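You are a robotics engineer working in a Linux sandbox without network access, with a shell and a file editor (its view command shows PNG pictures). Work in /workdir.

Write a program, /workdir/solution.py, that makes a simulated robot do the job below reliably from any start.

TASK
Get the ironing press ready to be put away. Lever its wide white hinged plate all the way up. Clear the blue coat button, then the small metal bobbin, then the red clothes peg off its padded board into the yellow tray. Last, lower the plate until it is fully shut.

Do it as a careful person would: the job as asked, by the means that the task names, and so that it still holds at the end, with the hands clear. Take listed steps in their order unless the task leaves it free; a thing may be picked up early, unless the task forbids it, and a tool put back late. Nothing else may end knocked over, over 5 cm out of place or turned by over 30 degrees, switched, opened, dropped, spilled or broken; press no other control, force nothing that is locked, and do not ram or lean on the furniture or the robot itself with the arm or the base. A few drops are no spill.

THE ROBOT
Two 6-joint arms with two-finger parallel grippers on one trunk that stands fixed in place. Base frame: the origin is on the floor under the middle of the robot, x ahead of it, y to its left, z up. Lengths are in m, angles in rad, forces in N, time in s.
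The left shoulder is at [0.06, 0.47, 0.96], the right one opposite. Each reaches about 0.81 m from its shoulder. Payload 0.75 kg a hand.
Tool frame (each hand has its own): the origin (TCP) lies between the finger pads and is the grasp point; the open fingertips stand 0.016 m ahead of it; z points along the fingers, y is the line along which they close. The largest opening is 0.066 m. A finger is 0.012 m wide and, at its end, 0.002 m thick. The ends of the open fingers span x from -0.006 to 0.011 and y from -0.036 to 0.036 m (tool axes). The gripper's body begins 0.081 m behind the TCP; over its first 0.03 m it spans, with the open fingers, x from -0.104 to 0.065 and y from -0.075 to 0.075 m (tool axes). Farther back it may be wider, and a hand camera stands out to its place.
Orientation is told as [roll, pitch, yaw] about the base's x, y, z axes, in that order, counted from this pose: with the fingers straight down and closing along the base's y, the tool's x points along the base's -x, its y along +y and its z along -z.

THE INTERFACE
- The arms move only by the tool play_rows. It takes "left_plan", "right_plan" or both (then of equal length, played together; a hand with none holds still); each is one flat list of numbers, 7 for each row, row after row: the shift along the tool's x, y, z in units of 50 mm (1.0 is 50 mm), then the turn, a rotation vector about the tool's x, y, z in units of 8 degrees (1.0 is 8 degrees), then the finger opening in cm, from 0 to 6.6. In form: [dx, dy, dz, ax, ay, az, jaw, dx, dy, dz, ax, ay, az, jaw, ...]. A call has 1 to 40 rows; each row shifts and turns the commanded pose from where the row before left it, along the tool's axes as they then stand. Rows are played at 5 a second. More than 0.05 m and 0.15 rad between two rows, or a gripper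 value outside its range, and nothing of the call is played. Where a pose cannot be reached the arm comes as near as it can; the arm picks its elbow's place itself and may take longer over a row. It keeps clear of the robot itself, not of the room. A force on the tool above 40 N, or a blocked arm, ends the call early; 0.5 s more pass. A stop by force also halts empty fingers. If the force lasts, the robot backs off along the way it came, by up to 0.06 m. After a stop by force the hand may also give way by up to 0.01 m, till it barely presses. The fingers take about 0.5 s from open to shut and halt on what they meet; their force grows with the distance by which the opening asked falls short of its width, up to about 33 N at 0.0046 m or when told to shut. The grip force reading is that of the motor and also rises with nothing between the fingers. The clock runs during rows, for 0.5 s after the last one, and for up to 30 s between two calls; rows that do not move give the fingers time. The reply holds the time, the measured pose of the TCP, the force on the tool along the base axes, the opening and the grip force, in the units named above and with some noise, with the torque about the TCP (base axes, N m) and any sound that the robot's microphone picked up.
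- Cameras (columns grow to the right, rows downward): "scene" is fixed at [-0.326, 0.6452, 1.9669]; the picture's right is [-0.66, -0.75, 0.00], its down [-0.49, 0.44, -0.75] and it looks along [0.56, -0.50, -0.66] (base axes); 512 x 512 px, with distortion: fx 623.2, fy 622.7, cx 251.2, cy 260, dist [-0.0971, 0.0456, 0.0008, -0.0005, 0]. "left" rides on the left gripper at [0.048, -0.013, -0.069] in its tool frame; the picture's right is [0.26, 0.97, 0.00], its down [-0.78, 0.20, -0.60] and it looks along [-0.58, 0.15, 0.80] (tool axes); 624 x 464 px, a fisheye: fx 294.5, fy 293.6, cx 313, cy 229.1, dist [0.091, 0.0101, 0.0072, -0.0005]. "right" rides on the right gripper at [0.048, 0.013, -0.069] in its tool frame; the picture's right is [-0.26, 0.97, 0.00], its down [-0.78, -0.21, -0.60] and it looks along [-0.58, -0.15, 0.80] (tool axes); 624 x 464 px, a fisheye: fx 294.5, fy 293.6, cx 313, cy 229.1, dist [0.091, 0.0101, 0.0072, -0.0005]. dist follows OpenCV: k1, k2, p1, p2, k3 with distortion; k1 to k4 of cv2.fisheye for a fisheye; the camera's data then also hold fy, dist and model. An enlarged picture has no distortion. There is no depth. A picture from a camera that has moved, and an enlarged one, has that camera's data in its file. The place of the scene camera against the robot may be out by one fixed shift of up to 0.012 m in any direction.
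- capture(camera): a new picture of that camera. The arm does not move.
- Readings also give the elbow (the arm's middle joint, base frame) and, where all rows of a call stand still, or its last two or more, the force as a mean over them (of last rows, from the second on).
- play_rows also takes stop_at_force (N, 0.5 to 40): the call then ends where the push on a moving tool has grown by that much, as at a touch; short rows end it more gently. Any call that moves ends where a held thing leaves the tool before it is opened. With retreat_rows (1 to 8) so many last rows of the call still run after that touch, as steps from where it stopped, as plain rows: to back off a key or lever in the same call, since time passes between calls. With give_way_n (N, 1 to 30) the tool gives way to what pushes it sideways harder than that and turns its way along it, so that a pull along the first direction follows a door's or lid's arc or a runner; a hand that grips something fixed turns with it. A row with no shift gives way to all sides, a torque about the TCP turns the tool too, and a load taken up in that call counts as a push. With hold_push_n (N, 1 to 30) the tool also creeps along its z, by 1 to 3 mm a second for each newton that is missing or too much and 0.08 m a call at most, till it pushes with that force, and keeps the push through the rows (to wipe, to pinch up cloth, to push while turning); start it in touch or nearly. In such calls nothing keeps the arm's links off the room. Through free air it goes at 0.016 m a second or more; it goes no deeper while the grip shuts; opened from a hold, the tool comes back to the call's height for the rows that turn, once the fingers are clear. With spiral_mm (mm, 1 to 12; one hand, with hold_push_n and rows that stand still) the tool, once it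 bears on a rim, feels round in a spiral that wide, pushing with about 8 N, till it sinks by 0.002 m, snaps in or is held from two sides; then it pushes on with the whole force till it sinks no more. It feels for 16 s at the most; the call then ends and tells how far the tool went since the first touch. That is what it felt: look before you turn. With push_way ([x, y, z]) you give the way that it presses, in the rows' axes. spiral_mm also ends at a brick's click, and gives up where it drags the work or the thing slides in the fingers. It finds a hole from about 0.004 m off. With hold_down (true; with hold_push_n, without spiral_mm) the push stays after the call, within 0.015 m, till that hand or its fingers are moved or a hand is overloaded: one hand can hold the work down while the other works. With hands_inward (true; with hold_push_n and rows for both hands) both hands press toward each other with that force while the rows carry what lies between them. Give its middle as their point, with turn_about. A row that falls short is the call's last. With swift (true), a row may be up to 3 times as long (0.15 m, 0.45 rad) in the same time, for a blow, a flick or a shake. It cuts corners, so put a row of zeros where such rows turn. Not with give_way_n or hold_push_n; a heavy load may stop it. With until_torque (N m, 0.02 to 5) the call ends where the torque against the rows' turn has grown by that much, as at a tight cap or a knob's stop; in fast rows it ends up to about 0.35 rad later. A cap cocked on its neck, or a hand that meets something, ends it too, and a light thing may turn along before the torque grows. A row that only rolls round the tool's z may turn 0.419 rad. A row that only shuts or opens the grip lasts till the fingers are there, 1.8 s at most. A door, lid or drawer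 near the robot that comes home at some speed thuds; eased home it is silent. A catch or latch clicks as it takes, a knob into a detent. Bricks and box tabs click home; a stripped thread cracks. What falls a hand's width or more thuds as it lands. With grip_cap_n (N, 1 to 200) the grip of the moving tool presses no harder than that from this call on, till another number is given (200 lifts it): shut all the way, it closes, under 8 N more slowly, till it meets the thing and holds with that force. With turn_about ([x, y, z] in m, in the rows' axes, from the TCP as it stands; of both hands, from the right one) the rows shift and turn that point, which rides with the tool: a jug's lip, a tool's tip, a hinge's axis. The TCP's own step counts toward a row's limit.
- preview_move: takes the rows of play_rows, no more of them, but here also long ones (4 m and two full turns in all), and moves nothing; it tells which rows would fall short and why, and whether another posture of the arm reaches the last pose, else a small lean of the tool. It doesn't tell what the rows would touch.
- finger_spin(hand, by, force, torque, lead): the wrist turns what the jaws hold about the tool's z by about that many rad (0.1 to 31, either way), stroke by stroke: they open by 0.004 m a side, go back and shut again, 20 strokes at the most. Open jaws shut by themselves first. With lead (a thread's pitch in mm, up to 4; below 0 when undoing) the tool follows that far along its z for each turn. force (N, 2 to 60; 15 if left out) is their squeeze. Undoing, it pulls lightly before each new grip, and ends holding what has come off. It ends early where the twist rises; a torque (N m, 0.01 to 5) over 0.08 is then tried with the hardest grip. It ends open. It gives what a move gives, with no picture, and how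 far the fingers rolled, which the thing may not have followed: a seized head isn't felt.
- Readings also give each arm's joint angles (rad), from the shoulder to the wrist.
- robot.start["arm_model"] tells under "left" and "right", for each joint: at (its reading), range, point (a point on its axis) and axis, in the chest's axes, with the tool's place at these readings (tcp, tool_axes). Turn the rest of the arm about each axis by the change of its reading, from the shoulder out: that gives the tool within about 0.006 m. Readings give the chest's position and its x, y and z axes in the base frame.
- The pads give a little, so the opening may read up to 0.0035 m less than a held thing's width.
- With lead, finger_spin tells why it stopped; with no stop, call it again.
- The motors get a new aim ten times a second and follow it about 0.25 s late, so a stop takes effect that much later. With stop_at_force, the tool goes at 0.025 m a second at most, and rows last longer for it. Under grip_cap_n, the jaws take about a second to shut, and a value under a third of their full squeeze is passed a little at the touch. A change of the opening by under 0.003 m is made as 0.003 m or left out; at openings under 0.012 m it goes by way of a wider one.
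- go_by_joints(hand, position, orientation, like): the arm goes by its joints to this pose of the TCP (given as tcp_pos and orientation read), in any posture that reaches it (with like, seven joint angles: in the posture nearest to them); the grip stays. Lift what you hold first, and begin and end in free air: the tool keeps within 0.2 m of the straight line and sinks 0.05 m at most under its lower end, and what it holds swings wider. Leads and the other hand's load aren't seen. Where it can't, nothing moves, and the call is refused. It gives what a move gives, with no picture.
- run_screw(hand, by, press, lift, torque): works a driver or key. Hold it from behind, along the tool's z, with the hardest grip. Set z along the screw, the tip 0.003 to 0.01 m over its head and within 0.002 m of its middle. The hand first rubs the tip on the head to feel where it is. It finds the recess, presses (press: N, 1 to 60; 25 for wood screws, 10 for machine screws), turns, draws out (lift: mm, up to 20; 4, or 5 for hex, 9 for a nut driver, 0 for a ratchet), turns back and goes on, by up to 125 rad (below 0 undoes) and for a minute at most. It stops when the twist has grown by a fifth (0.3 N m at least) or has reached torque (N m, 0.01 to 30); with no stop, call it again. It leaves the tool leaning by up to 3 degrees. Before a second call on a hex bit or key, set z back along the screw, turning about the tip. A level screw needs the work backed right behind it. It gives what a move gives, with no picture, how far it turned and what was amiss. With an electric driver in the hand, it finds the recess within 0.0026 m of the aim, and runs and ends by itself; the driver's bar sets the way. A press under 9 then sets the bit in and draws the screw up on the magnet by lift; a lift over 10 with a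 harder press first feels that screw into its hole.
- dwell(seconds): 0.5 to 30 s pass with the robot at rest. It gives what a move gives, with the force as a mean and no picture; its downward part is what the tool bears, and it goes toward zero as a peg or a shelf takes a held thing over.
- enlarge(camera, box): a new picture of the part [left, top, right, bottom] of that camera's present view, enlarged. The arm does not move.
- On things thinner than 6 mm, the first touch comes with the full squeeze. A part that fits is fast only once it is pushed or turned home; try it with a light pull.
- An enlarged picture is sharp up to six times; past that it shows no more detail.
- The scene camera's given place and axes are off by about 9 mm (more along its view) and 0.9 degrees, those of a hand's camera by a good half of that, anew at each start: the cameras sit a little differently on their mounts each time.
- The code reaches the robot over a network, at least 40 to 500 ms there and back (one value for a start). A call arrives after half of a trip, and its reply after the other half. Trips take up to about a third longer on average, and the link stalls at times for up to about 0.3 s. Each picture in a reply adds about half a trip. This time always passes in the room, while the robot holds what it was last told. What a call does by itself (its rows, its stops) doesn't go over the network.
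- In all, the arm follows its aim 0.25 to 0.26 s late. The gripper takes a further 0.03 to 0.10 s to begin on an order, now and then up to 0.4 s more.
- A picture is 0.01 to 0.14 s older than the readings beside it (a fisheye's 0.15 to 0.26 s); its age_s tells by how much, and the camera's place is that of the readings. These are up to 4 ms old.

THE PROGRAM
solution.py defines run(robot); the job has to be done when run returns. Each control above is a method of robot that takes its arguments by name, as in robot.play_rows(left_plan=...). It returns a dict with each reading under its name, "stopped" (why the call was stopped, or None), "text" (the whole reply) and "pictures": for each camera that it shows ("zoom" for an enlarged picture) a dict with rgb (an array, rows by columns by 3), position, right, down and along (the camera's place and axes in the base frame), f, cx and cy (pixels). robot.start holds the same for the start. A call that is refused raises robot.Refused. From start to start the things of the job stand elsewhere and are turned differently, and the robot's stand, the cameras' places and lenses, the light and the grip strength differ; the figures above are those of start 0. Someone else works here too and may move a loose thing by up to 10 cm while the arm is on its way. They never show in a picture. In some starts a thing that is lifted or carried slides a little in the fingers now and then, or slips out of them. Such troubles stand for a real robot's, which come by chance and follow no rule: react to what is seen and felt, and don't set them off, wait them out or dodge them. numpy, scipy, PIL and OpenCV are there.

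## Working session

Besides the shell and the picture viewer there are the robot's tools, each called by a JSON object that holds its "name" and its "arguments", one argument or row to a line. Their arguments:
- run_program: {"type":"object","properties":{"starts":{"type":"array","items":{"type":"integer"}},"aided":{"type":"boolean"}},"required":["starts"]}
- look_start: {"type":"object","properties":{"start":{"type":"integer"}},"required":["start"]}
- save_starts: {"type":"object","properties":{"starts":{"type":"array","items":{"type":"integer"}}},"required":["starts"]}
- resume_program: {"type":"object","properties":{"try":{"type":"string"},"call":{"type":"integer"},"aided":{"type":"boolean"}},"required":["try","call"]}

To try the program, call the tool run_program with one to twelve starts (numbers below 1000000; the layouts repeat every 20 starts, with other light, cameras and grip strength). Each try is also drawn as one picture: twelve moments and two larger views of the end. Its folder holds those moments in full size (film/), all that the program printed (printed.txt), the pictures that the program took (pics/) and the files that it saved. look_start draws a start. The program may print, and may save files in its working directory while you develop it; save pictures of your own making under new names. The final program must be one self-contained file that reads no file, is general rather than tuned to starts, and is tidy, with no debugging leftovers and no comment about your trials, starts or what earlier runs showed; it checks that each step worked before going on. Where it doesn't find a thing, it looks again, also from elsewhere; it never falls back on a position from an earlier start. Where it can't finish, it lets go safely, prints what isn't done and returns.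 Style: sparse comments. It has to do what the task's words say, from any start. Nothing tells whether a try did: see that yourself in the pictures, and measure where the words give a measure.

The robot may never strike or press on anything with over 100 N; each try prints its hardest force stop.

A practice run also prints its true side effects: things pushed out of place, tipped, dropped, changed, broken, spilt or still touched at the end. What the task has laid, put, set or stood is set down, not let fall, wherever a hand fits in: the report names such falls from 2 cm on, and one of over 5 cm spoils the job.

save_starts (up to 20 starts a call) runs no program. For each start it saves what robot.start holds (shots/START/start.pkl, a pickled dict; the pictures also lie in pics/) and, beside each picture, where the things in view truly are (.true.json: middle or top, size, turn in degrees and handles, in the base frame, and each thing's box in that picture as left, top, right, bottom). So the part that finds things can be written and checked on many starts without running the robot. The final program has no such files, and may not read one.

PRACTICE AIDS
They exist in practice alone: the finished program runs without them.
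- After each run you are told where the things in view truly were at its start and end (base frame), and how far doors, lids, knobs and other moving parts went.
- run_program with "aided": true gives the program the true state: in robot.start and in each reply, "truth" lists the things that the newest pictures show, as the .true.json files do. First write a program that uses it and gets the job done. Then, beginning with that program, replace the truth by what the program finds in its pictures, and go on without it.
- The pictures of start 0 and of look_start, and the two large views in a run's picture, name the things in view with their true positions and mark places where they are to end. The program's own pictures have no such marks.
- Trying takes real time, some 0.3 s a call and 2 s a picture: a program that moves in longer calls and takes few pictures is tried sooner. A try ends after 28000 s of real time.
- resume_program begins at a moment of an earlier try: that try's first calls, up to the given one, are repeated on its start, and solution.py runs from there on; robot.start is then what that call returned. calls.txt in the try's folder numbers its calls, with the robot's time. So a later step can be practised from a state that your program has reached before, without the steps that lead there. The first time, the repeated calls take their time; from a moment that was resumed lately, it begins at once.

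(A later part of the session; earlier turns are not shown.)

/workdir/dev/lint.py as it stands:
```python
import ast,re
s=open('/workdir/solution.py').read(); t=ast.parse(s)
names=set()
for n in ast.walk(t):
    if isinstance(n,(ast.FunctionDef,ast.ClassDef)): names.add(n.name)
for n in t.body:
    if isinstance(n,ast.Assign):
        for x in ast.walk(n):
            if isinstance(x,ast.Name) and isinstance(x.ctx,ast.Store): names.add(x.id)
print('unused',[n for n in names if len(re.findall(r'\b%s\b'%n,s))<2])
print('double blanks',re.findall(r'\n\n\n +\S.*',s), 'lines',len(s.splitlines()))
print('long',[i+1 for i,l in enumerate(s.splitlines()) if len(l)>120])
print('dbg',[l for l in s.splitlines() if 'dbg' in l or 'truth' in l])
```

```bash
cd /workdir && cat src/g_clear.py
```

```text
CARRY_HEIGHT, LOW_LANE = 0.028, LEVELS[IN_TRAY] + 0.044
NEAR_EDGE, OFF_EDGE = 0.02 - BOARD_X, -0.055 - BOARD_X
LEANS = np.arange(0, 53, 4) * DEG
# Hand, place in the press's frame, heading and lean.
VIEWPOINTS = (("left", (-0.26, 0.22, 0.16), -35, 10), ("left", (-0.20, 0.10, 0.14), -20, 15),
              ("left", (-0.22, 0.28, 0.14), -55, 10), ("left", (-0.34, 0.28, 0.16), -45, 0),
              ("right", (-0.24, -0.15, 0.16), 35, 10))


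def is_sure(thing):
    return thing.score > thing.kind.least_score + 0.18


def shunning(failed, choices):
    """Raise the cost of the stances that are like one that has failed, and drop those that keep failing."""
    def alike(a, b):
        return np.linalg.norm(a.point - b.point) < 0.015 and np.cos(a.heading - b.heading) > np.cos(18 * DEG)
    counts = [sum(alike(stance, other) for other in failed) for stance, _ in choices]
    return [(stance, cost + 1.2 * count) for (stance, cost), count in zip(choices, counts) if count < 4]


def gape(kind):
    return kind.size[1] + (0.022 if kind.round else 0.032)


class Clearer:
    """Moves loose things from the open press into the tray."""

    def __init__(self, arms, press):
        self.arms, self.press, self.scene = {arm.hand: arm for arm in arms}, press, Scene(press)
        self.stowed = set()

    def make_way(self, arm):
        for other in self.arms.values():
            if other is not arm and other.side * other.pose[0][1] < 0.33:
                other.go((np.array([0.28, other.side * 0.4, 1.16]), leaning(-other.side * 20 * DEG, 10 * DEG)))

    def look(self, arm):
        view = arm.view()
        arm.calibrate(view, self.press)
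        return view

    def views(self):
        """Pictures of the board and the tray, each from another place."""
        for hand, place, heading, lean in VIEWPOINTS:
            arm = self.arms[hand]
            self.make_way(arm)
            arm.jaw = OPEN
            arm.go((self.press.to_base(place), leaning(self.press.yaw + heading * DEG, lean * DEG)))
            view = self.look(arm)
            print('   view', place, fit_error.n)  #dbg
            self.scene.search_tray(view)
            if self.scene.tray:
                yield view
        if not self.scene.tray:
            raise Trouble("the tray was not found")

    def find(self, kind):
        """Look where the thing should be, then elsewhere; note on the way where the others lie."""
        scene, strays, tumbled, found = self.scene, [], None, None
        for view in self.views():
            known = scene.things.get(kind.name)
            for other in LOOSE:
                thing = scene.search(view, other, IN_TRAY if other.name in self.stowed else BOARD)
                thing = thing and scene.search_near(view, thing, 0.01)
                self.tell(other, thing)  #dbg
                if thing:
                    scene.things[other.name] = thing
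            if scene.things.get(kind.name) is not known:
                return scene.things[kind.name]
            for thing in filter(None, [scene.search(view, kind, place) for place in LEVELS]):
                self.tell(kind, thing)  #dbg
                if is_sure(thing) or any(s.distance(thing.origin) < 0.005 for s in strays):
                    found = max(found or thing, thing, key=lambda t: t.score)
                strays.append(thing)
            if found and kind.name not in self.stowed:
                break
            tumbled = tumbled or scene.search_tumbled(view, kind)
        return found or tumbled

    def tell(self, kind, thing):  #dbg
        truth = self.arms['left'].robot.truth; name = {BUTTON.name: 'coat button', BOBBIN.name: 'empty bobbin', PEG.name: 'clothes peg'}[kind.name]  #dbg
        true = (np.array(truth[name]['centre']) - truth['ironing press plate']['pivot'] + HINGE) * 1000 if name in truth else []  #dbg
        print('     ', kind.name, thing and self.press.to_local(thing.origin) * 1000, thing and '%.2f %s yaw %.0f' % (thing.score, self.scene.place_at(thing.origin), thing.yaw / DEG), 'true', true)  #dbg
  #dbg
    def pick_stance(self, arm, thing, failed):
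        ahead = arm.heading_to(thing.origin)
        if thing.kind.round:
            headings = [(ahead + turn, 0.0) for turn in np.arange(-90, 91, 15) * DEG]
        else:
            headings = [(thing.yaw + end + skew * DEG, 0.15 * abs(skew))
                        for end in (0, np.pi) for skew in range(-30, 31, 10)]
        choices = [(Stance(thing.origin, heading, lean), cost + 2 * abs(lean - 12 * DEG) + 1 - np.cos(heading - ahead))
                   for heading, cost in headings for lean in LEANS]
        place = self.scene.place_at(thing.origin)
        return self.scene.best_stance(arm, thing.kind, place, gape(thing.kind), shunning(failed, choices))

    def set_down_stance(self, arm, kind, held, place, failed):
        """Round things go to the tray's far corners, which leaves the near side to the long one."""
        if place == IN_TRAY:
            spots = level_grid([-0.034, -0.025, -0.012, 0, 0.012, 0.025, 0.034], [-0.019, -0.011, 0, 0.011, 0.019])
            spots = spots.reshape(-1, 3)
            away = spots @ self.scene.tray.axes.T @ self.press.axes[:, 0]
            costs = 3 - 50 * np.abs(spots)[:, 0] - 70 * away if kind.round else 0 * away
            spots = self.scene.tray.to_base(spots)
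        else:
            spots = self.press.to_base([[x, y, 0] for x in (-0.10, -0.06) for y in (-0.04, 0, 0.04, 0.08, 0.12)])
            costs = np.zeros(len(spots))
        spots[:, 2] = self.scene.level(place)
        ahead = arm.heading_to(spots.mean(0))
        choices = [(Stance(spot, ahead + turn, lean),
                    cost + 80 * kind.size[0] * abs(lean - held.lean) + (1 - np.cos(turn)) / 2)
                   for spot, cost in zip(spots, costs) for turn in np.arange(-75, 76, 15) * DEG for lean in LEANS[::2]
                   if abs(lean - held.lean) < 33 * DEG]
        load = Thing(kind, np.zeros(3), 0.0).outline() @ leaning(0, held.lean) + bite(held.lean)
        return self.scene.best_stance(arm, kind, place, kind.size[1] + 0.004, shunning(failed, choices), load)

    def is_low(self, pose):
        x, _, z = self.press.to_local(pose[0])
        return x < -BOARD_X and z < 0

    def raised(self, pose, height):
        """The pose with its tips at least this high above the board, drawn back where the plate is in the way."""
        tip = self.press.to_local(pose[0] + pose[1] @ [TIP_NEAR, 0, TIP_Z])
        above = shifted(pose, Z * max(height - tip[2], 0))
        lack = max(min(self.scene.headroom(pose), 0.025) - self.scene.headroom(above), 0)
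        return shifted(above, -self.press.axes[:, 0] * lack / np.sin(self.press.angle))

    def drawn_back(self, pose, x):
        return shifted(pose, self.press.axes[:, 0] * min(x - self.press.to_local(pose[0])[0], 0))

    def way_out(self, pose):
        """Poses that lead from a thing's place into free air, clear of the plate and of the board's edge."""
        if self.is_low(pose):
            hover = self.raised(pose, LOW_LANE)
            back = self.drawn_back(hover, OFF_EDGE)
            return hover, back, self.raised(shifted(back, 0.04 * pose[1][:, 0]), 2 * CARRY_HEIGHT)
        hover = self.raised(pose, CARRY_HEIGHT)
        return hover, shifted(self.drawn_back(hover, NEAR_EDGE), 0.03 * Z)

    def pick(self, arm, thing, stance, least_width):
        """Come down around the thing, centre on it and pinch it; return the stance, or None if that failed."""
        kind, scene, level = thing.kind, self.scene, thing.origin[2]
        self.make_way(arm)
        arm.jaw = gape(kind)
        if not arm.go(*self.way_out(standing(stance))[::-1], within=0.004):
            return None
        hover, hover_angles = self.look(arm), arm.angles
        print('   hover', fit_error.n, np.round(arm.angles, 2).tolist())  #dbg
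        skew, miss = stance.heading - thing.yaw, np.zeros(3)
        thing = scene.search_near(hover, thing, 0.02)
        self.tell(kind, thing)  #dbg
        for leeway in (1, 1, 1.5, 2):
            if thing is None:
                return None
            turn = 0.0 if kind.round else (thing.yaw + skew - stance.heading + np.pi / 2) % np.pi - np.pi / 2
            stance = Stance(thing.origin, stance.heading + turn * (abs(turn) > 4 * DEG), stance.lean)
            if abs(turn) > 25 * DEG or not arm.touch_down(shifted(standing(stance), -miss), level, 0.009):
                return None
            arm.feel(Z, level - arm.lowest_tip(), 0.0005)
            hover.error = arm.effect(hover_angles) @ arm.bias
            close, thing = (scene.search_near(view, thing, 0.02) for view in (arm.view(), hover))
            self.tell(kind, close)  #dbg
            if close and (is_sure(close) or thing is None or np.linalg.norm(close.origin - thing.origin) < 0.006):
                thing = close
            self.tell(kind, thing)  #dbg
            if thing:
                tcp, axes = arm.pose
                landed = np.r_[(tcp + axes @ bite(stance.lean))[:2], level]
                along, across, _ = (thing.origin - landed) @ rot(Z * stance.heading)
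                print('   landed: along %.1f across %.1f' % (along * 1000, across * 1000), 'miss', (landed - stance.point) * 1000)  #dbg
                if abs(along) < leeway * (0.0022 if kind.round else 0.004) and abs(across) < leeway * 0.003:
                    arm.set_jaw(0.0, grip_cap_n=18)
                    print('   width', arm.width)  #dbg
                    return stance if least_width < arm.width < kind.size[1] + 0.008 else None
                miss += 0.5 * (landed - stance.point)
        return None

    def step_down(self, arm, held, stance):
        """Poses that lead off the board's front edge and down, turning part of the way to a stance."""
        turn = (stance.heading - held.heading + np.pi) % (2 * np.pi) - np.pi
        for share, height in ((0.3, CARRY_HEIGHT), (0.6, LOW_LANE)):
            point = self.press.to_base([OFF_EDGE, self.press.to_local(held.point)[1], height])
            poses = {lean: standing(Stance(point, held.heading + share * turn, lean)) for lean in LEANS[::-1]}
            yield poses[min(poses, key=lambda lean: self.scene.strain(arm, poses[lean]) + abs(lean - stance.lean))]

    def carry(self, arm, held, stance):
        """Bring the held thing over a stance, close above the board and then close above the tray's rim."""
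        out, into = self.way_out(arm.pose), self.way_out(standing(stance))[::-1]
        if self.scene.place_at(stance.point) == BOARD:
            way = *out, *into
        elif self.is_low(arm.pose):
            way = *out[:2], into[-1]
        else:
            way = out[0], self.drawn_back(out[0], NEAR_EDGE), *self.step_down(arm, held, stance), into[-1]
        return arm.go(*way, step=0.02)

    def tray_stayed(self, arm):
        """Look for the tray with a full hand, which stays level; tell whether it is where it was."""
        was, pose = self.scene.tray, arm.pose
        if self.scene.tray_is_there(self.look(arm)):
            return True
        for back, rise in ((0.04, 0.085), (0.10, 0.125), (0.15, 0.15)):
            arm.go(shifted(pose, back * unit(pose[1][:, 0] * [1, 1, 0]) + rise * Z), step=0.02)
            if self.scene.search_tray(self.look(arm)):
                break
        return arm.go(pose, step=0.02) and is_same_place(self.scene.tray, was)

    def over_tray(self, arm, thing):
        """Whether the floor around the held thing is yellow."""
        view = arm.view()
        ring = thing.origin + 0.017 * rot(np.outer(np.arange(0, 2 * np.pi, 0.1), Z)) @ X
        sight = ring + np.linspace(0, 0.2, 6)[:, None, None] * (view.camera()[0] - ring)
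        bare = np.min([other.distance(sight) for other in (thing, *self.scene.things.values())], (0, 1)) > 0.003
        pixels = view.project(ring)
        yellow = looks_yellow(sample(view.rgb, pixels))[bare & (sample(view.free(), pixels) > 0.99)]
        print('   yellow %.2f of %d' % (yellow.sum() / max(len(yellow), 1), len(yellow)))  #dbg
        return yellow.sum() >= 0.4 * len(yellow)

    def deliver(self, arm, kind, held):
        """Set the held thing down in the tray, or else on the board; tell whether it went into the tray."""
        scene, failed = self.scene, []
        scene.things.pop(kind.name, None)
        arm.go(shifted(arm.pose, 0.006 * Z), self.way_out(standing(held))[0], step=0.012)
        for attempt in range(8):
            if arm.empty:
                print('   LOST IT')  #dbg
                return False
            place, stance = IN_TRAY, attempt < 6 and self.set_down_stance(arm, kind, held, IN_TRAY, failed)
            if not stance:
                place, stance = BOARD, self.set_down_stance(arm, kind, held, BOARD, failed)
            if not stance:
                place, stance = scene.place_at(held.point), held
            print('   set down', place, self.press.to_local(stance.point) * 1000, scene.tray.to_local(stance.point)[:2] * 1000, '%.0f %.0f %.1f' % (stance.heading / DEG, stance.lean / DEG, scene.cost), arm.width)  #dbg
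            if not self.carry(arm, held, stance) or arm.empty or (place == IN_TRAY and not self.tray_stayed(arm)):
                continue
            landed = not arm.empty and arm.touch_down(standing(stance), stance.point[2], 0.005 + 0.002 * attempt)
            print('   down', landed, arm.width, np.round(arm.angles, 2).tolist())  #dbg
            thing = Thing(kind, stance.point, stance.heading)
            if landed and not arm.empty and (place != IN_TRAY or self.over_tray(arm, thing)):
                self.release(arm, kind)
                scene.things[kind.name] = thing
                return place == IN_TRAY
            failed.append(stance)
        return False

    def release(self, arm, kind):
        arm.push([arm.pose], [-2 * Z])
        arm.set_jaw(max(arm.width, kind.size[1]) + 0.007)
        arm.go(shifted(arm.pose, 0.008 * Z), step=0.008)

    def move(self, arm, thing, stance, least_width):
        """Pick a thing and deliver it; tell whether that worked. What is still held after a failure is put back."""
        held = None
        try:
            held = self.pick(arm, thing, stance, least_width)
            return held and self.deliver(arm, thing.kind, held)
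        finally:
            if held and arm.jaw == 0.0 and not arm.empty:
                self.carry(arm, held, held)
                arm.touch_down(standing(held), held.point[2], np.inf)
            if arm.jaw == 0.0:
                self.release(arm, thing.kind)
            arm.go(*self.way_out(arm.pose), step=0.02)

    def stow(self, kind):
        """Bring one thing into the tray, and see that it lies there."""
        failed = []
        for attempt in itertools.count():
            thing = self.find(kind)
            if thing is None and kind.name not in self.stowed:
                raise Trouble("the %s was not found" % kind.name)
            if thing is None or self.scene.place_at(thing.origin) == IN_TRAY:
                if kind.name not in self.stowed:
                    print("The %s slipped and fell into the tray." % kind.name)
                    self.scene.things[kind.name] = thing
                    self.stowed.add(kind.name)
                return
            if attempt == 10:
                raise Trouble("the %s could not be moved" % kind.name)
            self.stowed.discard(kind.name)
            for arm in self.arms.values():
                stance = self.pick_stance(arm, thing, failed)
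                if stance:
                    break
            else:
                raise Trouble("the %s lies out of reach" % kind.name)
            print(kind.name, arm.hand, '%.0f %.0f %.1f' % (stance.heading / DEG, stance.lean / DEG, self.scene.cost))  #dbg
            if self.move(arm, thing, stance, (0.7 if attempt < 3 else 0.3) * kind.size[1]):
                self.stowed.add(kind.name)
            else:
                failed.append(stance)

    def confirm(self):
        """Before the plate comes down, see that the earlier things still lie in the tray."""
        for kind in LOOSE[:-1]:
            self.stow(kind)
```

```bash
cd /workdir && sed -i 's/LEVELS\[IN_TRAY\] + 0.044/LEVELS[IN_TRAY] + 0.041/' src/g_clear.py && bash dev/build.sh && python dev/lint.py && cd dev && timeout 550 python smoke.py 029_start50 ../solution.py 2>&1 | tail -8
```

```text
unused ['run']
double blanks [] lines 1452
long []
dbg []
reached 163 of 164 calls 206 | Done: the button, the bobbin and the peg are in the tray, and the press is shut.
```

```bash
cd /workdir && cat src/d_arm.py src/f_job.py src/z_run.py
```

```text
FRICTION_LAG, MOST_LAG = np.array([0.005, 0.013, 0.008, 0.003, 0.007, 0.005]), 0.04
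SOFTNESS = 1 / np.array([150, 125, 300, 70, 110, np.inf])
BIAS_SPREAD = np.r_[[0.02, 0.012, 0.012], [0.8 * DEG] * 3, np.array([1.2, 0.8, 0.8, 2.2, 2.2, 2.2]) * DEG]
BIAS_DRIFT = np.r_[[0.002] * 3, [0.6 * DEG] * 3, np.zeros(6)]
VIEW_SLACK = np.r_[[0.0005] * 3, [0.15 * DEG] * 3]


def difference(goal, pose):
    return np.r_[goal[0] - pose[0], rotvec(goal[1] @ pose[1].T)]


def nudged(pose, twist):
    return pose[0] + twist[:3], rot(twist[3:]) @ pose[1]


def shifted(pose, shift):
    return pose[0] + shift, pose[1]


class Joints:
    """Kinematics of one arm."""

    def __init__(self, start, hand):
        model = start["arm_model"][hand]
        chest, axes = np.array(start["chest position"]), np.array(start["chest axes"])
        self.used = np.ptp(model["range"], axis=1) > 0.1
        self.zero, self.range = np.array(model["at"])[self.used], np.array(model["range"])[self.used]
        self.points = np.array(model["point"])[self.used] @ axes + chest
        self.axes = unit(np.array(model["axis"])[self.used] @ axes)
        self.tool = np.array(model["tcp"]) @ axes + chest, (np.array(model["tool_axes"]) @ axes).T
        self.reach = np.linalg.norm(self.points[[2, 4]] - self.points[[1, 2]], axis=1).sum()

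    def chain(self, angles):
        """The tool's pose, and a point on each joint's axis with its direction."""
        turn, shift, points, axes = np.eye(3), np.zeros(3), [], []
        for point, axis, own in zip(self.points, self.axes, rot(self.axes * (angles - self.zero)[:, None])):
            points.append(turn @ point + shift)
            axes.append(turn @ axis)
            shift, turn = shift + turn @ (point - own @ point), turn @ own
        return (turn @ self.tool[0] + shift, turn @ self.tool[1]), np.array(points), np.array(axes)

    def forward(self, angles):
        """The tool's pose and Jacobian."""
        pose, points, axes = self.chain(angles)
        return pose, np.vstack([np.cross(axes, pose[0] - points).T, axes.T])

    def solve(self, pose, angles):
        """Joint angles for a pose, and by how much they miss it."""
        weight = np.r_[1, 1, 1, 0.2, 0.2, 0.2]
        for _ in range(40):
            reached, jacobian = self.forward(angles)
            miss, jacobian = difference(pose, reached) * weight, jacobian * weight[:, None]
            if np.linalg.norm(miss) < 3e-5:
                break
            step = jacobian.T @ np.linalg.solve(jacobian @ jacobian.T + 1e-4 * np.eye(6), miss)
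            angles = np.clip(angles + step * min(1, 0.3 / abs(step).max()), *self.range.T)
        return angles, np.linalg.norm(miss)


class Arm:
    """One arm. Poses are true ones unless they are called read.

    The two differ by a bias (a shift, a turn of the tool, an offset of each joint), kept in a Kalman filter.
    """

    def __init__(self, robot, hand):
        self.robot, self.hand, self.joints = robot, hand, Joints(robot.start, hand)
        self.side = 1 if hand == "left" else -1
        self.mount, self.bias, self.doubt = np.zeros(6), np.zeros(12), np.diag(BIAS_SPREAD ** 2)
        self.lag = np.array([-FRICTION_LAG, FRICTION_LAG])
        self.jaw = OPEN
        self.take(robot.start)
        self.aim, self.learnt_at = self.read, self.angles

    def take(self, reply):
        self.read, self.width = read_pose(reply, self.hand), reply[self.hand + "_width"]
        self.force = np.array(reply[self.hand + "_contact_force"])
        self.angles = self.joints.solve(self.read, np.array(reply[self.hand + "_joint angles"])[self.joints.used])[0]

    def effect(self, angles):
        """The matrix that makes the tool's error out of the bias."""
        pose, jacobian = self.joints.forward(angles)
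        return np.hstack([np.eye(6), np.vstack([jacobian[:3], pose[1].T @ jacobian[3:]])])

    @property
    def error(self):
        return self.effect(self.angles) @ self.bias

    @property
    def pose(self):
        return true_pose(self.read, self.error)

    @property
    def empty(self):
        return self.width < 0.0015

    def as_read(self, pose, near=None):
        angles = self.angles if near is None else near
        for _ in range(2):
            error = self.effect(angles) @ self.bias
            read = pose[0] - error[:3], pose[1] @ rot(-error[3:])
            angles = self.joints.solve(read, angles)[0]
        return read, angles

    def error_modes(self, slack):
        """Independent modes of the tool's unknown error here, and what each tells of the bias."""
        self.doubt += np.diag(BIAS_DRIFT ** 2) * min(np.linalg.norm(self.angles - self.learnt_at), 1.0)
        self.learnt_at, effect = self.angles, self.effect(self.angles)
        modes = np.linalg.cholesky(effect @ self.doubt @ effect.T + np.diag(slack ** 2))
        return modes, np.linalg.solve(modes, effect @ self.doubt).T

    def calibrate(self, view, press):
        """Learn from the board's outline in a view taken here."""
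        modes, gain = self.error_modes(VIEW_SLACK)
        fit = fit_error(view, press, self.error, modes)
        if fit:
            self.bias += gain @ fit[0]
            self.doubt -= gain @ (np.eye(6) - fit[1]) @ gain.T
        return fit is not None

    def feel(self, way, distance, spread):
        """Learn from a touch that the tool lies this much farther along a direction."""
        modes, gain = self.error_modes(VIEW_SLACK * 0.1)
        seen = way @ modes[:3]
        gain = gain @ seen / np.sqrt(seen @ seen + spread ** 2)
        self.bias += gain * distance / np.sqrt(seen @ seen + spread ** 2)
        self.doubt -= np.outer(gain, gain)

    def view(self, picture=None):
        picture = picture or self.robot.capture(camera=self.hand)["pictures"][self.hand]
        return View(picture, self.read, self.width, self.mount, self.error)

    def play(self, aims, step=0.03, rest=1, **limits):
        """Send the aim through these read poses; tell whether it got to the end."""
        rows, last = [], self.aim
        for aim in aims:
            twist = difference(aim, last)
            count = int(max(np.linalg.norm(twist[:3]) / step, np.linalg.norm(twist[3:]) / (3.5 * step))) + 1
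            for _ in range(count):
                rows.append((np.r_[twist[:3] @ last[1] / 0.05, twist[3:] @ last[1] / (8 * DEG)] / count,
                             nudged(last, twist / count)))
                last = rows[-1][1]
        rows += [(np.zeros(6), last)] * rest
        for first in range(0, len(rows), 40):
            batch = rows[first:first + 40]
            plan = [float(value) for row, _ in batch for value in (*row, 100 * self.jaw)]
            reply = self.robot.play_rows(**{self.hand + "_plan": plan}, **limits)
            self.take(reply)
            self.aim = batch[-1][1]
            if reply["stopped"] or "out of reach" in reply["text"]:
                self.aim = self.read
                return False
        return True

    def lead(self, most=MOST_LAG):
        """How far each joint's aim lies beyond the joint."""
        return np.clip(self.joints.solve(self.aim, self.angles)[0] - self.angles, -most, most)

    def review(self, planned, start, last):
        """After a free move, learn the joints' lag. If that is far from the plan, the robot has another aim."""
        if abs(self.lead(np.inf) - planned).max() < 0.05:
            lead, middle = self.lead(), self.lag.mean(0)
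            ways = [lead < middle, lead > middle] & (abs(self.angles - last) > 0.004)
            self.lag += 0.5 * ways * (lead - self.lag)
        elif abs(self.angles - start).max() > 0.2:
            print('   RESYNC', self.hand, (self.lead(np.inf) - planned) * 1000)  #dbg
            self.aim = nudged(self.read, self.joints.forward(self.angles)[1] @ planned)

    def go(self, *poses, step=0.03, within=None, touch=False):
        """Move through poses, leading each joint by what its friction holds back."""
        for attempt in range(4):
            aims, start, angles, lead = [], self.angles, self.angles, self.lead()
            back, forth = (np.minimum(self.lag[0], lead), np.maximum(self.lag[1], lead)) if attempt else self.lag
            for pose in poses:
                before, (goal, angles) = angles, self.as_read(pose, angles)
                lead = np.where(abs(angles - before) > 0.0015, np.where(angles > before, forth, back), lead)
                aims.append(nudged(goal, self.joints.forward(angles)[1] @ lead))
            if not self.play(aims, step):
                return False
            if not touch:
                self.review(lead, start, before)
            if within is None or np.linalg.norm(self.read[0] - goal[0]) < within:
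                break
            poses = poses[-1:]
        return True

    def push(self, poses, forces):
        """Move through close poses while the tool exerts these forces."""
        turn = self.as_read(poses[-1])[1] - self.angles
        friction = self.lag.mean(0) + np.clip(turn / 0.01, -1, 1) * np.diff(self.lag, axis=0)[0] / 2
        angles, aims = self.angles, []
        for pose, force in zip(poses, forces):
            read, angles = self.as_read(pose, angles)
            jacobian = self.joints.forward(angles)[1]
            aims.append(nudged(read, jacobian @ (friction + SOFTNESS * (force @ jacobian[:3]))))
        return self.play(aims, rest=0)

    def lowest_tip(self):
        tcp, axes = self.pose
        tips = [[x, y * self.width / 2, TIP_Z] for x in (TIP_NEAR, TIP_FAR) for y in (-1, 1)]
        return (tcp + tips @ axes.T)[:, 2].min()

    def touch_down(self, pose, level, tolerance):
        """Lower the fingertips onto the level that they should meet at this pose; tell whether they did.

        The aim sinks on the way the arm yields, so that the tips press straight down and drag nothing.
        """
        above = shifted(pose, 0.007 * Z)
        if not self.go(above, step=0.015, within=0.002) or np.linalg.norm(self.pose[0] - above[0]) > 0.009:
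            print('      NOT ABOVE', (self.pose[0] - above[0]) * 1000, self.lead(1) * 1000)  #dbg
            return False
        jacobian = self.joints.forward(self.angles)[1]
        sink = jacobian @ (SOFTNESS * jacobian[2])
        via = [pose]
        for depth in (0.008, 0.014, 0.020):
            if not self.go(*via, nudged(pose, -depth * sink / sink[2]), step=0.005, touch=True):
                return False
            print('      touch', depth, (self.pose[0] - pose[0]) * 1000, 'tip %.1f' % (1000 * (self.lowest_tip() - level)), self.force)  #dbg
            if self.pose[0][2] - pose[0][2] + depth > 0.005:
                return self.lowest_tip() - level < tolerance
            via = []
        return False

    def set_jaw(self, opening, **limits):
        self.jaw = opening
        for _ in range(4):
            before = self.width
            self.play([], rest=3, **limits)
            if abs(self.width - before) < 0.001 or abs(self.width - opening) < 0.001:
                break

    def heading_to(self, point):
        return np.arctan2(*(point - self.joints.points[1])[1::-1])

    def to_wrist(self, pose):
        """From the shoulder to the wrist."""
        hand = np.linalg.norm(self.joints.tool[0] - self.joints.points[4])
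        return pose[0] - hand * pose[1][:, 2] - self.joints.points[1]


GRIP_ASIDE, GRIP_DEPTH = -0.065, 0.004
BAR_WIDTH_AT_TCP, FINGER_TAPER = 0.0155, 0.21
ELBOW_STEP, SLACK = 0.0025, np.array([0.02, 0.015, 0.02, 0.12, 0.12, 0.12])
SWINGS = np.linspace(-0.2, 1.2, 15)


def stand_back(arm, height=1.2, inward=35 * DEG):
    y, lean = (0.2, 30) if arm.side > 0 else (-0.25, 35)
    arm.jaw = OPEN
    arm.go((np.array([0.25, y, height]), leaning(-arm.side * inward, lean * DEG)))


class Lever:
    """Moves the plate by its bar with one arm, while the other arm's camera watches."""

    def __init__(self, arm, watcher, press):
        self.arm, self.watcher, self.press = arm, watcher, press
        self.push, self.swing, self.tipped = 12.0, 0.0, 0.0

    def look(self, expected, calibrate=True):
        view, self.press.angle = self.watcher.view(), expected
        if calibrate and expected > 30 * DEG:
            self.watcher.calibrate(view, self.press)
        angle = plate_angle([view], self.press, expected - 9 * DEG, expected + 9 * DEG)
        self.tipped = tipping(view, self.press)
        print('   look: expected %.1f seen %s true %s tipped %.2f score %.2f' % (expected / DEG, angle and round(angle / DEG, 1), self.arm.robot.truth.get('ironing press plate', {}).get('now'), self.tipped / DEG, plate_angle.score.max()))  #dbg
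        self.press.angle = expected if angle is None else angle
        return angle is not None

    def handle_pose(self, angle, swing, depth=GRIP_DEPTH):
        """The tool on the bar. As swing grows, the wrist comes round towards the shoulder."""
        turn = rot(Y * (42 - 47 * swing) * DEG) @ rot(Z * (37 * swing - 10) * DEG)
        axes = self.press.axes @ turn @ np.array([-Y, -Z, X]).T
        return self.press.from_plate(BAR + GRIP_ASIDE * Y, angle) + depth * axes[:, 2], axes

    def stretch(self, angle, swing):
        return np.linalg.norm(self.arm.to_wrist(self.handle_pose(angle, swing)))

    def swing_for(self, angle, stretch):
        return np.interp(-stretch, [-self.stretch(angle, swing) for swing in SWINGS], SWINGS)

    def bar_depth(self):
        """The fingers taper, so their opening tells how deep the bar lies between them."""
        return (BAR_WIDTH_AT_TCP - self.arm.width) / FINGER_TAPER

    def held_bar(self):
        tcp, axes = self.arm.pose
        return tcp - np.clip(self.bar_depth(), -0.01, 0.025) * axes[:, 2]

    def report(self, tag):  #dbg
        print(tag, 'held %.1f true %s' % (self.press.angle_at(self.held_bar()) / DEG, self.arm.robot.truth.get('ironing press plate', {}).get('now')), 'F', np.round(self.arm.force).astype(int), 'w', self.arm.width, '%.2f' % self.arm.angles[2], 'bz', self.arm.robot.truth.get('coat button', {}).get('centre', [0] * 3)[2])  #dbg
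  #dbg
    def take_handle(self, stretch):
        """Grip the bar; tell whether that worked."""
        arm, angle = self.arm, self.press.angle
        self.swing = self.swing_for(angle, stretch)
        axes = self.handle_pose(angle, self.swing)[1]
        clear = -0.009 * (axes[:, 1] @ self.press.axes @ rot(Y * angle) @ X) * axes[:, 1]
        arm.jaw, depth = 0.056, GRIP_DEPTH
        arm.go(shifted(self.handle_pose(angle, self.swing, -0.075), clear))
        if 10 * DEG < angle < 40 * DEG:
            arm.calibrate(arm.view(), self.press)
        for _ in range(5):
            if not arm.go(shifted(self.handle_pose(angle, self.swing, depth), clear), step=0.015, within=0.005):
                return False
            arm.set_jaw(0.0, grip_cap_n=15)
            self.report('grip %.2f' % self.swing)  #dbg
            if 0.008 < arm.width < 0.02 and abs(self.bar_depth() - GRIP_DEPTH) < 0.007:
                break
            depth += 0.012 if arm.width < 0.008 else -0.012 if arm.width > 0.02 else GRIP_DEPTH - self.bar_depth()
            arm.set_jaw(0.045)
        else:
            return False
        arm.set_jaw(0.0, grip_cap_n=26)
        self.look(angle)
        print('   shift', (self.press.from_plate(BAR, self.press.angle) - self.held_bar()) * 1000)  #dbg
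        for way in self.press.axes.T[[0, 2]]:
            arm.feel(way, way @ (self.press.from_plate(BAR, self.press.angle) - self.held_bar()), 0.001)
        return True

    def lift(self):
        """Lift with the elbow bending all the way, so that its friction takes from the force reading.

        The last degrees go in small, watched steps: at its stop the plate stalls or begins to tip the press.
        Tell whether it got there.
        """
        arm, angle, swing = self.arm, self.press.angle, self.swing
        push, aside, seen, arrived = 0.0, 0.0, None, False
        for _ in range(30):
            goal = angle + np.clip(PLATE_TRAVEL + 0.4 * DEG - (seen or angle), 0.8 * DEG, 3 * DEG) if push else angle
            stretch = self.stretch(angle, swing) - ELBOW_STEP * (0.4 if seen and goal - angle < DEG else 1)
            further = self.swing_for(goal, stretch)
            if further > 1.0 and angle < PLATE_TRAVEL - 4 * DEG:
                break
            offset = np.clip(difference(arm.pose, self.handle_pose(angle, swing)), -SLACK, SLACK)
            rows = line([angle, swing, push], [goal, min(further, 1.1), push or self.push], 6)[1:]
            done = arm.push([nudged(self.handle_pose(a, s), offset) for a, s, _ in rows],
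                            [p * self.press.tangent(a) + aside * self.press.axes[:, 1] for a, _, p in rows])
            before, angle = angle, self.press.angle_at(self.held_bar())
            self.report('goal %.1f push %.1f sw %.2f' % (goal / DEG, rows[-1, 2], further))  #dbg
            if angle > PLATE_TRAVEL - 12 * DEG:
                was, seen = seen, self.look(seen or angle, seen is None) and self.press.angle
                still = was and seen and seen - was < 0.25 * DEG
                stalled = self.tipped > 0.25 * DEG or (still and push > self.push + 0.8)
                arrived = seen > PLATE_TRAVEL + (-1.5 if stalled else 1.7 if done else -0.3) * DEG
            too_far = angle > PLATE_TRAVEL + 4 * DEG or (seen and self.tipped > DEG)
            if arrived or too_far or not done or arm.width < 0.006:
                break
            if angle - before > 2 * DEG:
                self.push = push
            push = min(rows[-1, 2] + 1.5 * (goal - angle) / DEG, 32.0)
            swing = min(self.swing_for(angle, stretch), 1.1)
            aside = np.clip(aside + 0.4 * (arm.force @ self.press.axes[:, 1] - 20), 0, 8)
        arm.push([arm.pose], [0.3 * self.push * self.press.tangent(angle)])
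        self.report('relaxed')  #dbg
        self.press.angle = min(seen or angle, PLATE_TRAVEL)
        return arrived

    def leave_handle(self, way):
        """Let go with the finger that could move the plate back the farther from the bar."""
        arm = self.arm
        arm.set_jaw(max(arm.jaw, 0.024))
        tcp, axes = arm.pose
        arm.jaw = 0.05
        beside = tcp - way * 0.011 * axes[:, 1] - 0.01 * axes[:, 2]
        arm.go((beside, axes), step=0.005)
        arm.go((beside - 0.065 * axes[:, 2], axes), step=0.015)
        self.report('left')  #dbg
        stand_back(arm)

    def work(self, stretch, stroke, way):
        """Take the bar, make a stroke and let go, come what may; tell whether the stroke got to its end."""
        gripped = False
        try:
            gripped = self.take_handle(stretch)
            return gripped and stroke()
        finally:
            self.leave_handle(way if gripped else 0)

    def open(self):
        for attempt in range(6):
            arrived = self.work(min(0.546, self.stretch(PLATE_TRAVEL, 1.0) + 0.06), self.lift, 1)
            top = self.press.angle
            enough = top - 1 * DEG if arrived else PLATE_TRAVEL + (1.5 if attempt < 3 else -0.5) * DEG
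            if self.look(top) and self.press.angle > enough:
                self.press.angle = min(self.press.angle, PLATE_TRAVEL)
                return
        raise Trouble("the plate would not go all the way up")

    def lower(self):
        """Lower the plate and press it onto the board; tell whether it came to rest there."""
        arm, start, done = self.arm, self.press.angle, True
        way = line([start, self.swing], [3 * DEG, 0.25], int(start / DEG) + 8)[1:]
        for part in np.array_split(way, len(way) // 24 + 1):
            done = done and arm.play([arm.as_read(self.handle_pose(*point))[0] for point in part])
            self.report('down')  #dbg
        angle, push, rests = self.press.angle_at(self.held_bar()), 2.0, False
        for _ in range(16 if done else 0):
            offset = np.clip(difference(arm.pose, self.handle_pose(angle, 0.25)), -SLACK, SLACK)
            angles = np.linspace(angle, angle - 1 * DEG, 5)[1:]
            done = arm.push([nudged(self.handle_pose(a, 0.25), offset) for a in angles],
                            [-push * self.press.tangent(a) for a in angles])
            before, angle = angle, self.press.angle_at(self.held_bar())
            self.report('press %d' % push)  #dbg
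            stalled = before - angle < 0.25 * DEG
            rests = not done or (stalled and push >= (max(self.push - 11, 5.0) if angle < 1.5 * DEG else 16.0))
            if rests:
                break
            push += 3.0 if stalled else 0.0
        arm.push([arm.pose], [-2 * self.press.tangent(angle)])
        self.report('relaxed')  #dbg
        self.press.angle = max(angle, 0.0)
        return rests

    def shut(self):
        for _ in range(3):
            rests = self.work(max(0.51, self.stretch(self.press.angle, SWINGS[-1]) + 0.005), self.lower, -1)
            felt = self.press.angle
            self.look(felt)
            if rests and (felt + self.press.angle) / 2 < 1.5 * DEG:
                return
        raise Trouble("the plate would not shut fully")


def survey(robot, arms):
    """Find the press and how far it is open, and calibrate both arms on it."""
    firsts = [arm.view(robot.start["pictures"][arm.hand]) for arm in arms]
    for height, inward in ((1.2, 35), (1.26, 35), (1.26, 22), (1.15, 35), (1.2, 48)):
        views = []
        for arm, first in zip(arms, firsts):
            stand_back(arm, height, inward * DEG)
            views.append(arm.view())
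            arm.mount = views[-1].mount = fit_mount([first, views[-1]])
        press = search_press(views)
        if press is None:
            continue
        press = fit_press(views, press)
        press.angle = plate_angle(views, press, -3 * DEG, PLATE_TRAVEL + 5 * DEG)
        print('press', press.origin * 1000, '%.1f' % (press.yaw / DEG), press.angle and '%.1f' % (press.angle / DEG), arms[0].mount[:3] * 1000)  #dbg
        if press.angle is not None:
            for arm, view in zip(arms, views):
                arm.calibrate(view, press)
            return press
    raise Trouble("the press was not found")


def run(robot):
    arms = left, right = Arm(robot, "left"), Arm(robot, "right")
    to_do = ["raise the plate"] + ["put the %s into the tray" % kind.name for kind in LOOSE] + ["shut the plate"]
    try:
        press = survey(robot, arms)
        lever, clearer = Lever(right, left, press), Clearer(arms, press)
        lever.open()
        to_do.pop(0)
        for kind in LOOSE:
            clearer.stow(kind)
            to_do.pop(0)
        clearer.confirm()
        for arm in arms:
            stand_back(arm)
        lever.shut()
        print("Done: the button, the bobbin and the peg are in the tray, and the press is shut.")
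    except (Trouble, robot.Refused) as trouble:
        print("Stopped because %s. Not done: %s." % (trouble, "; ".join(to_do)))
```

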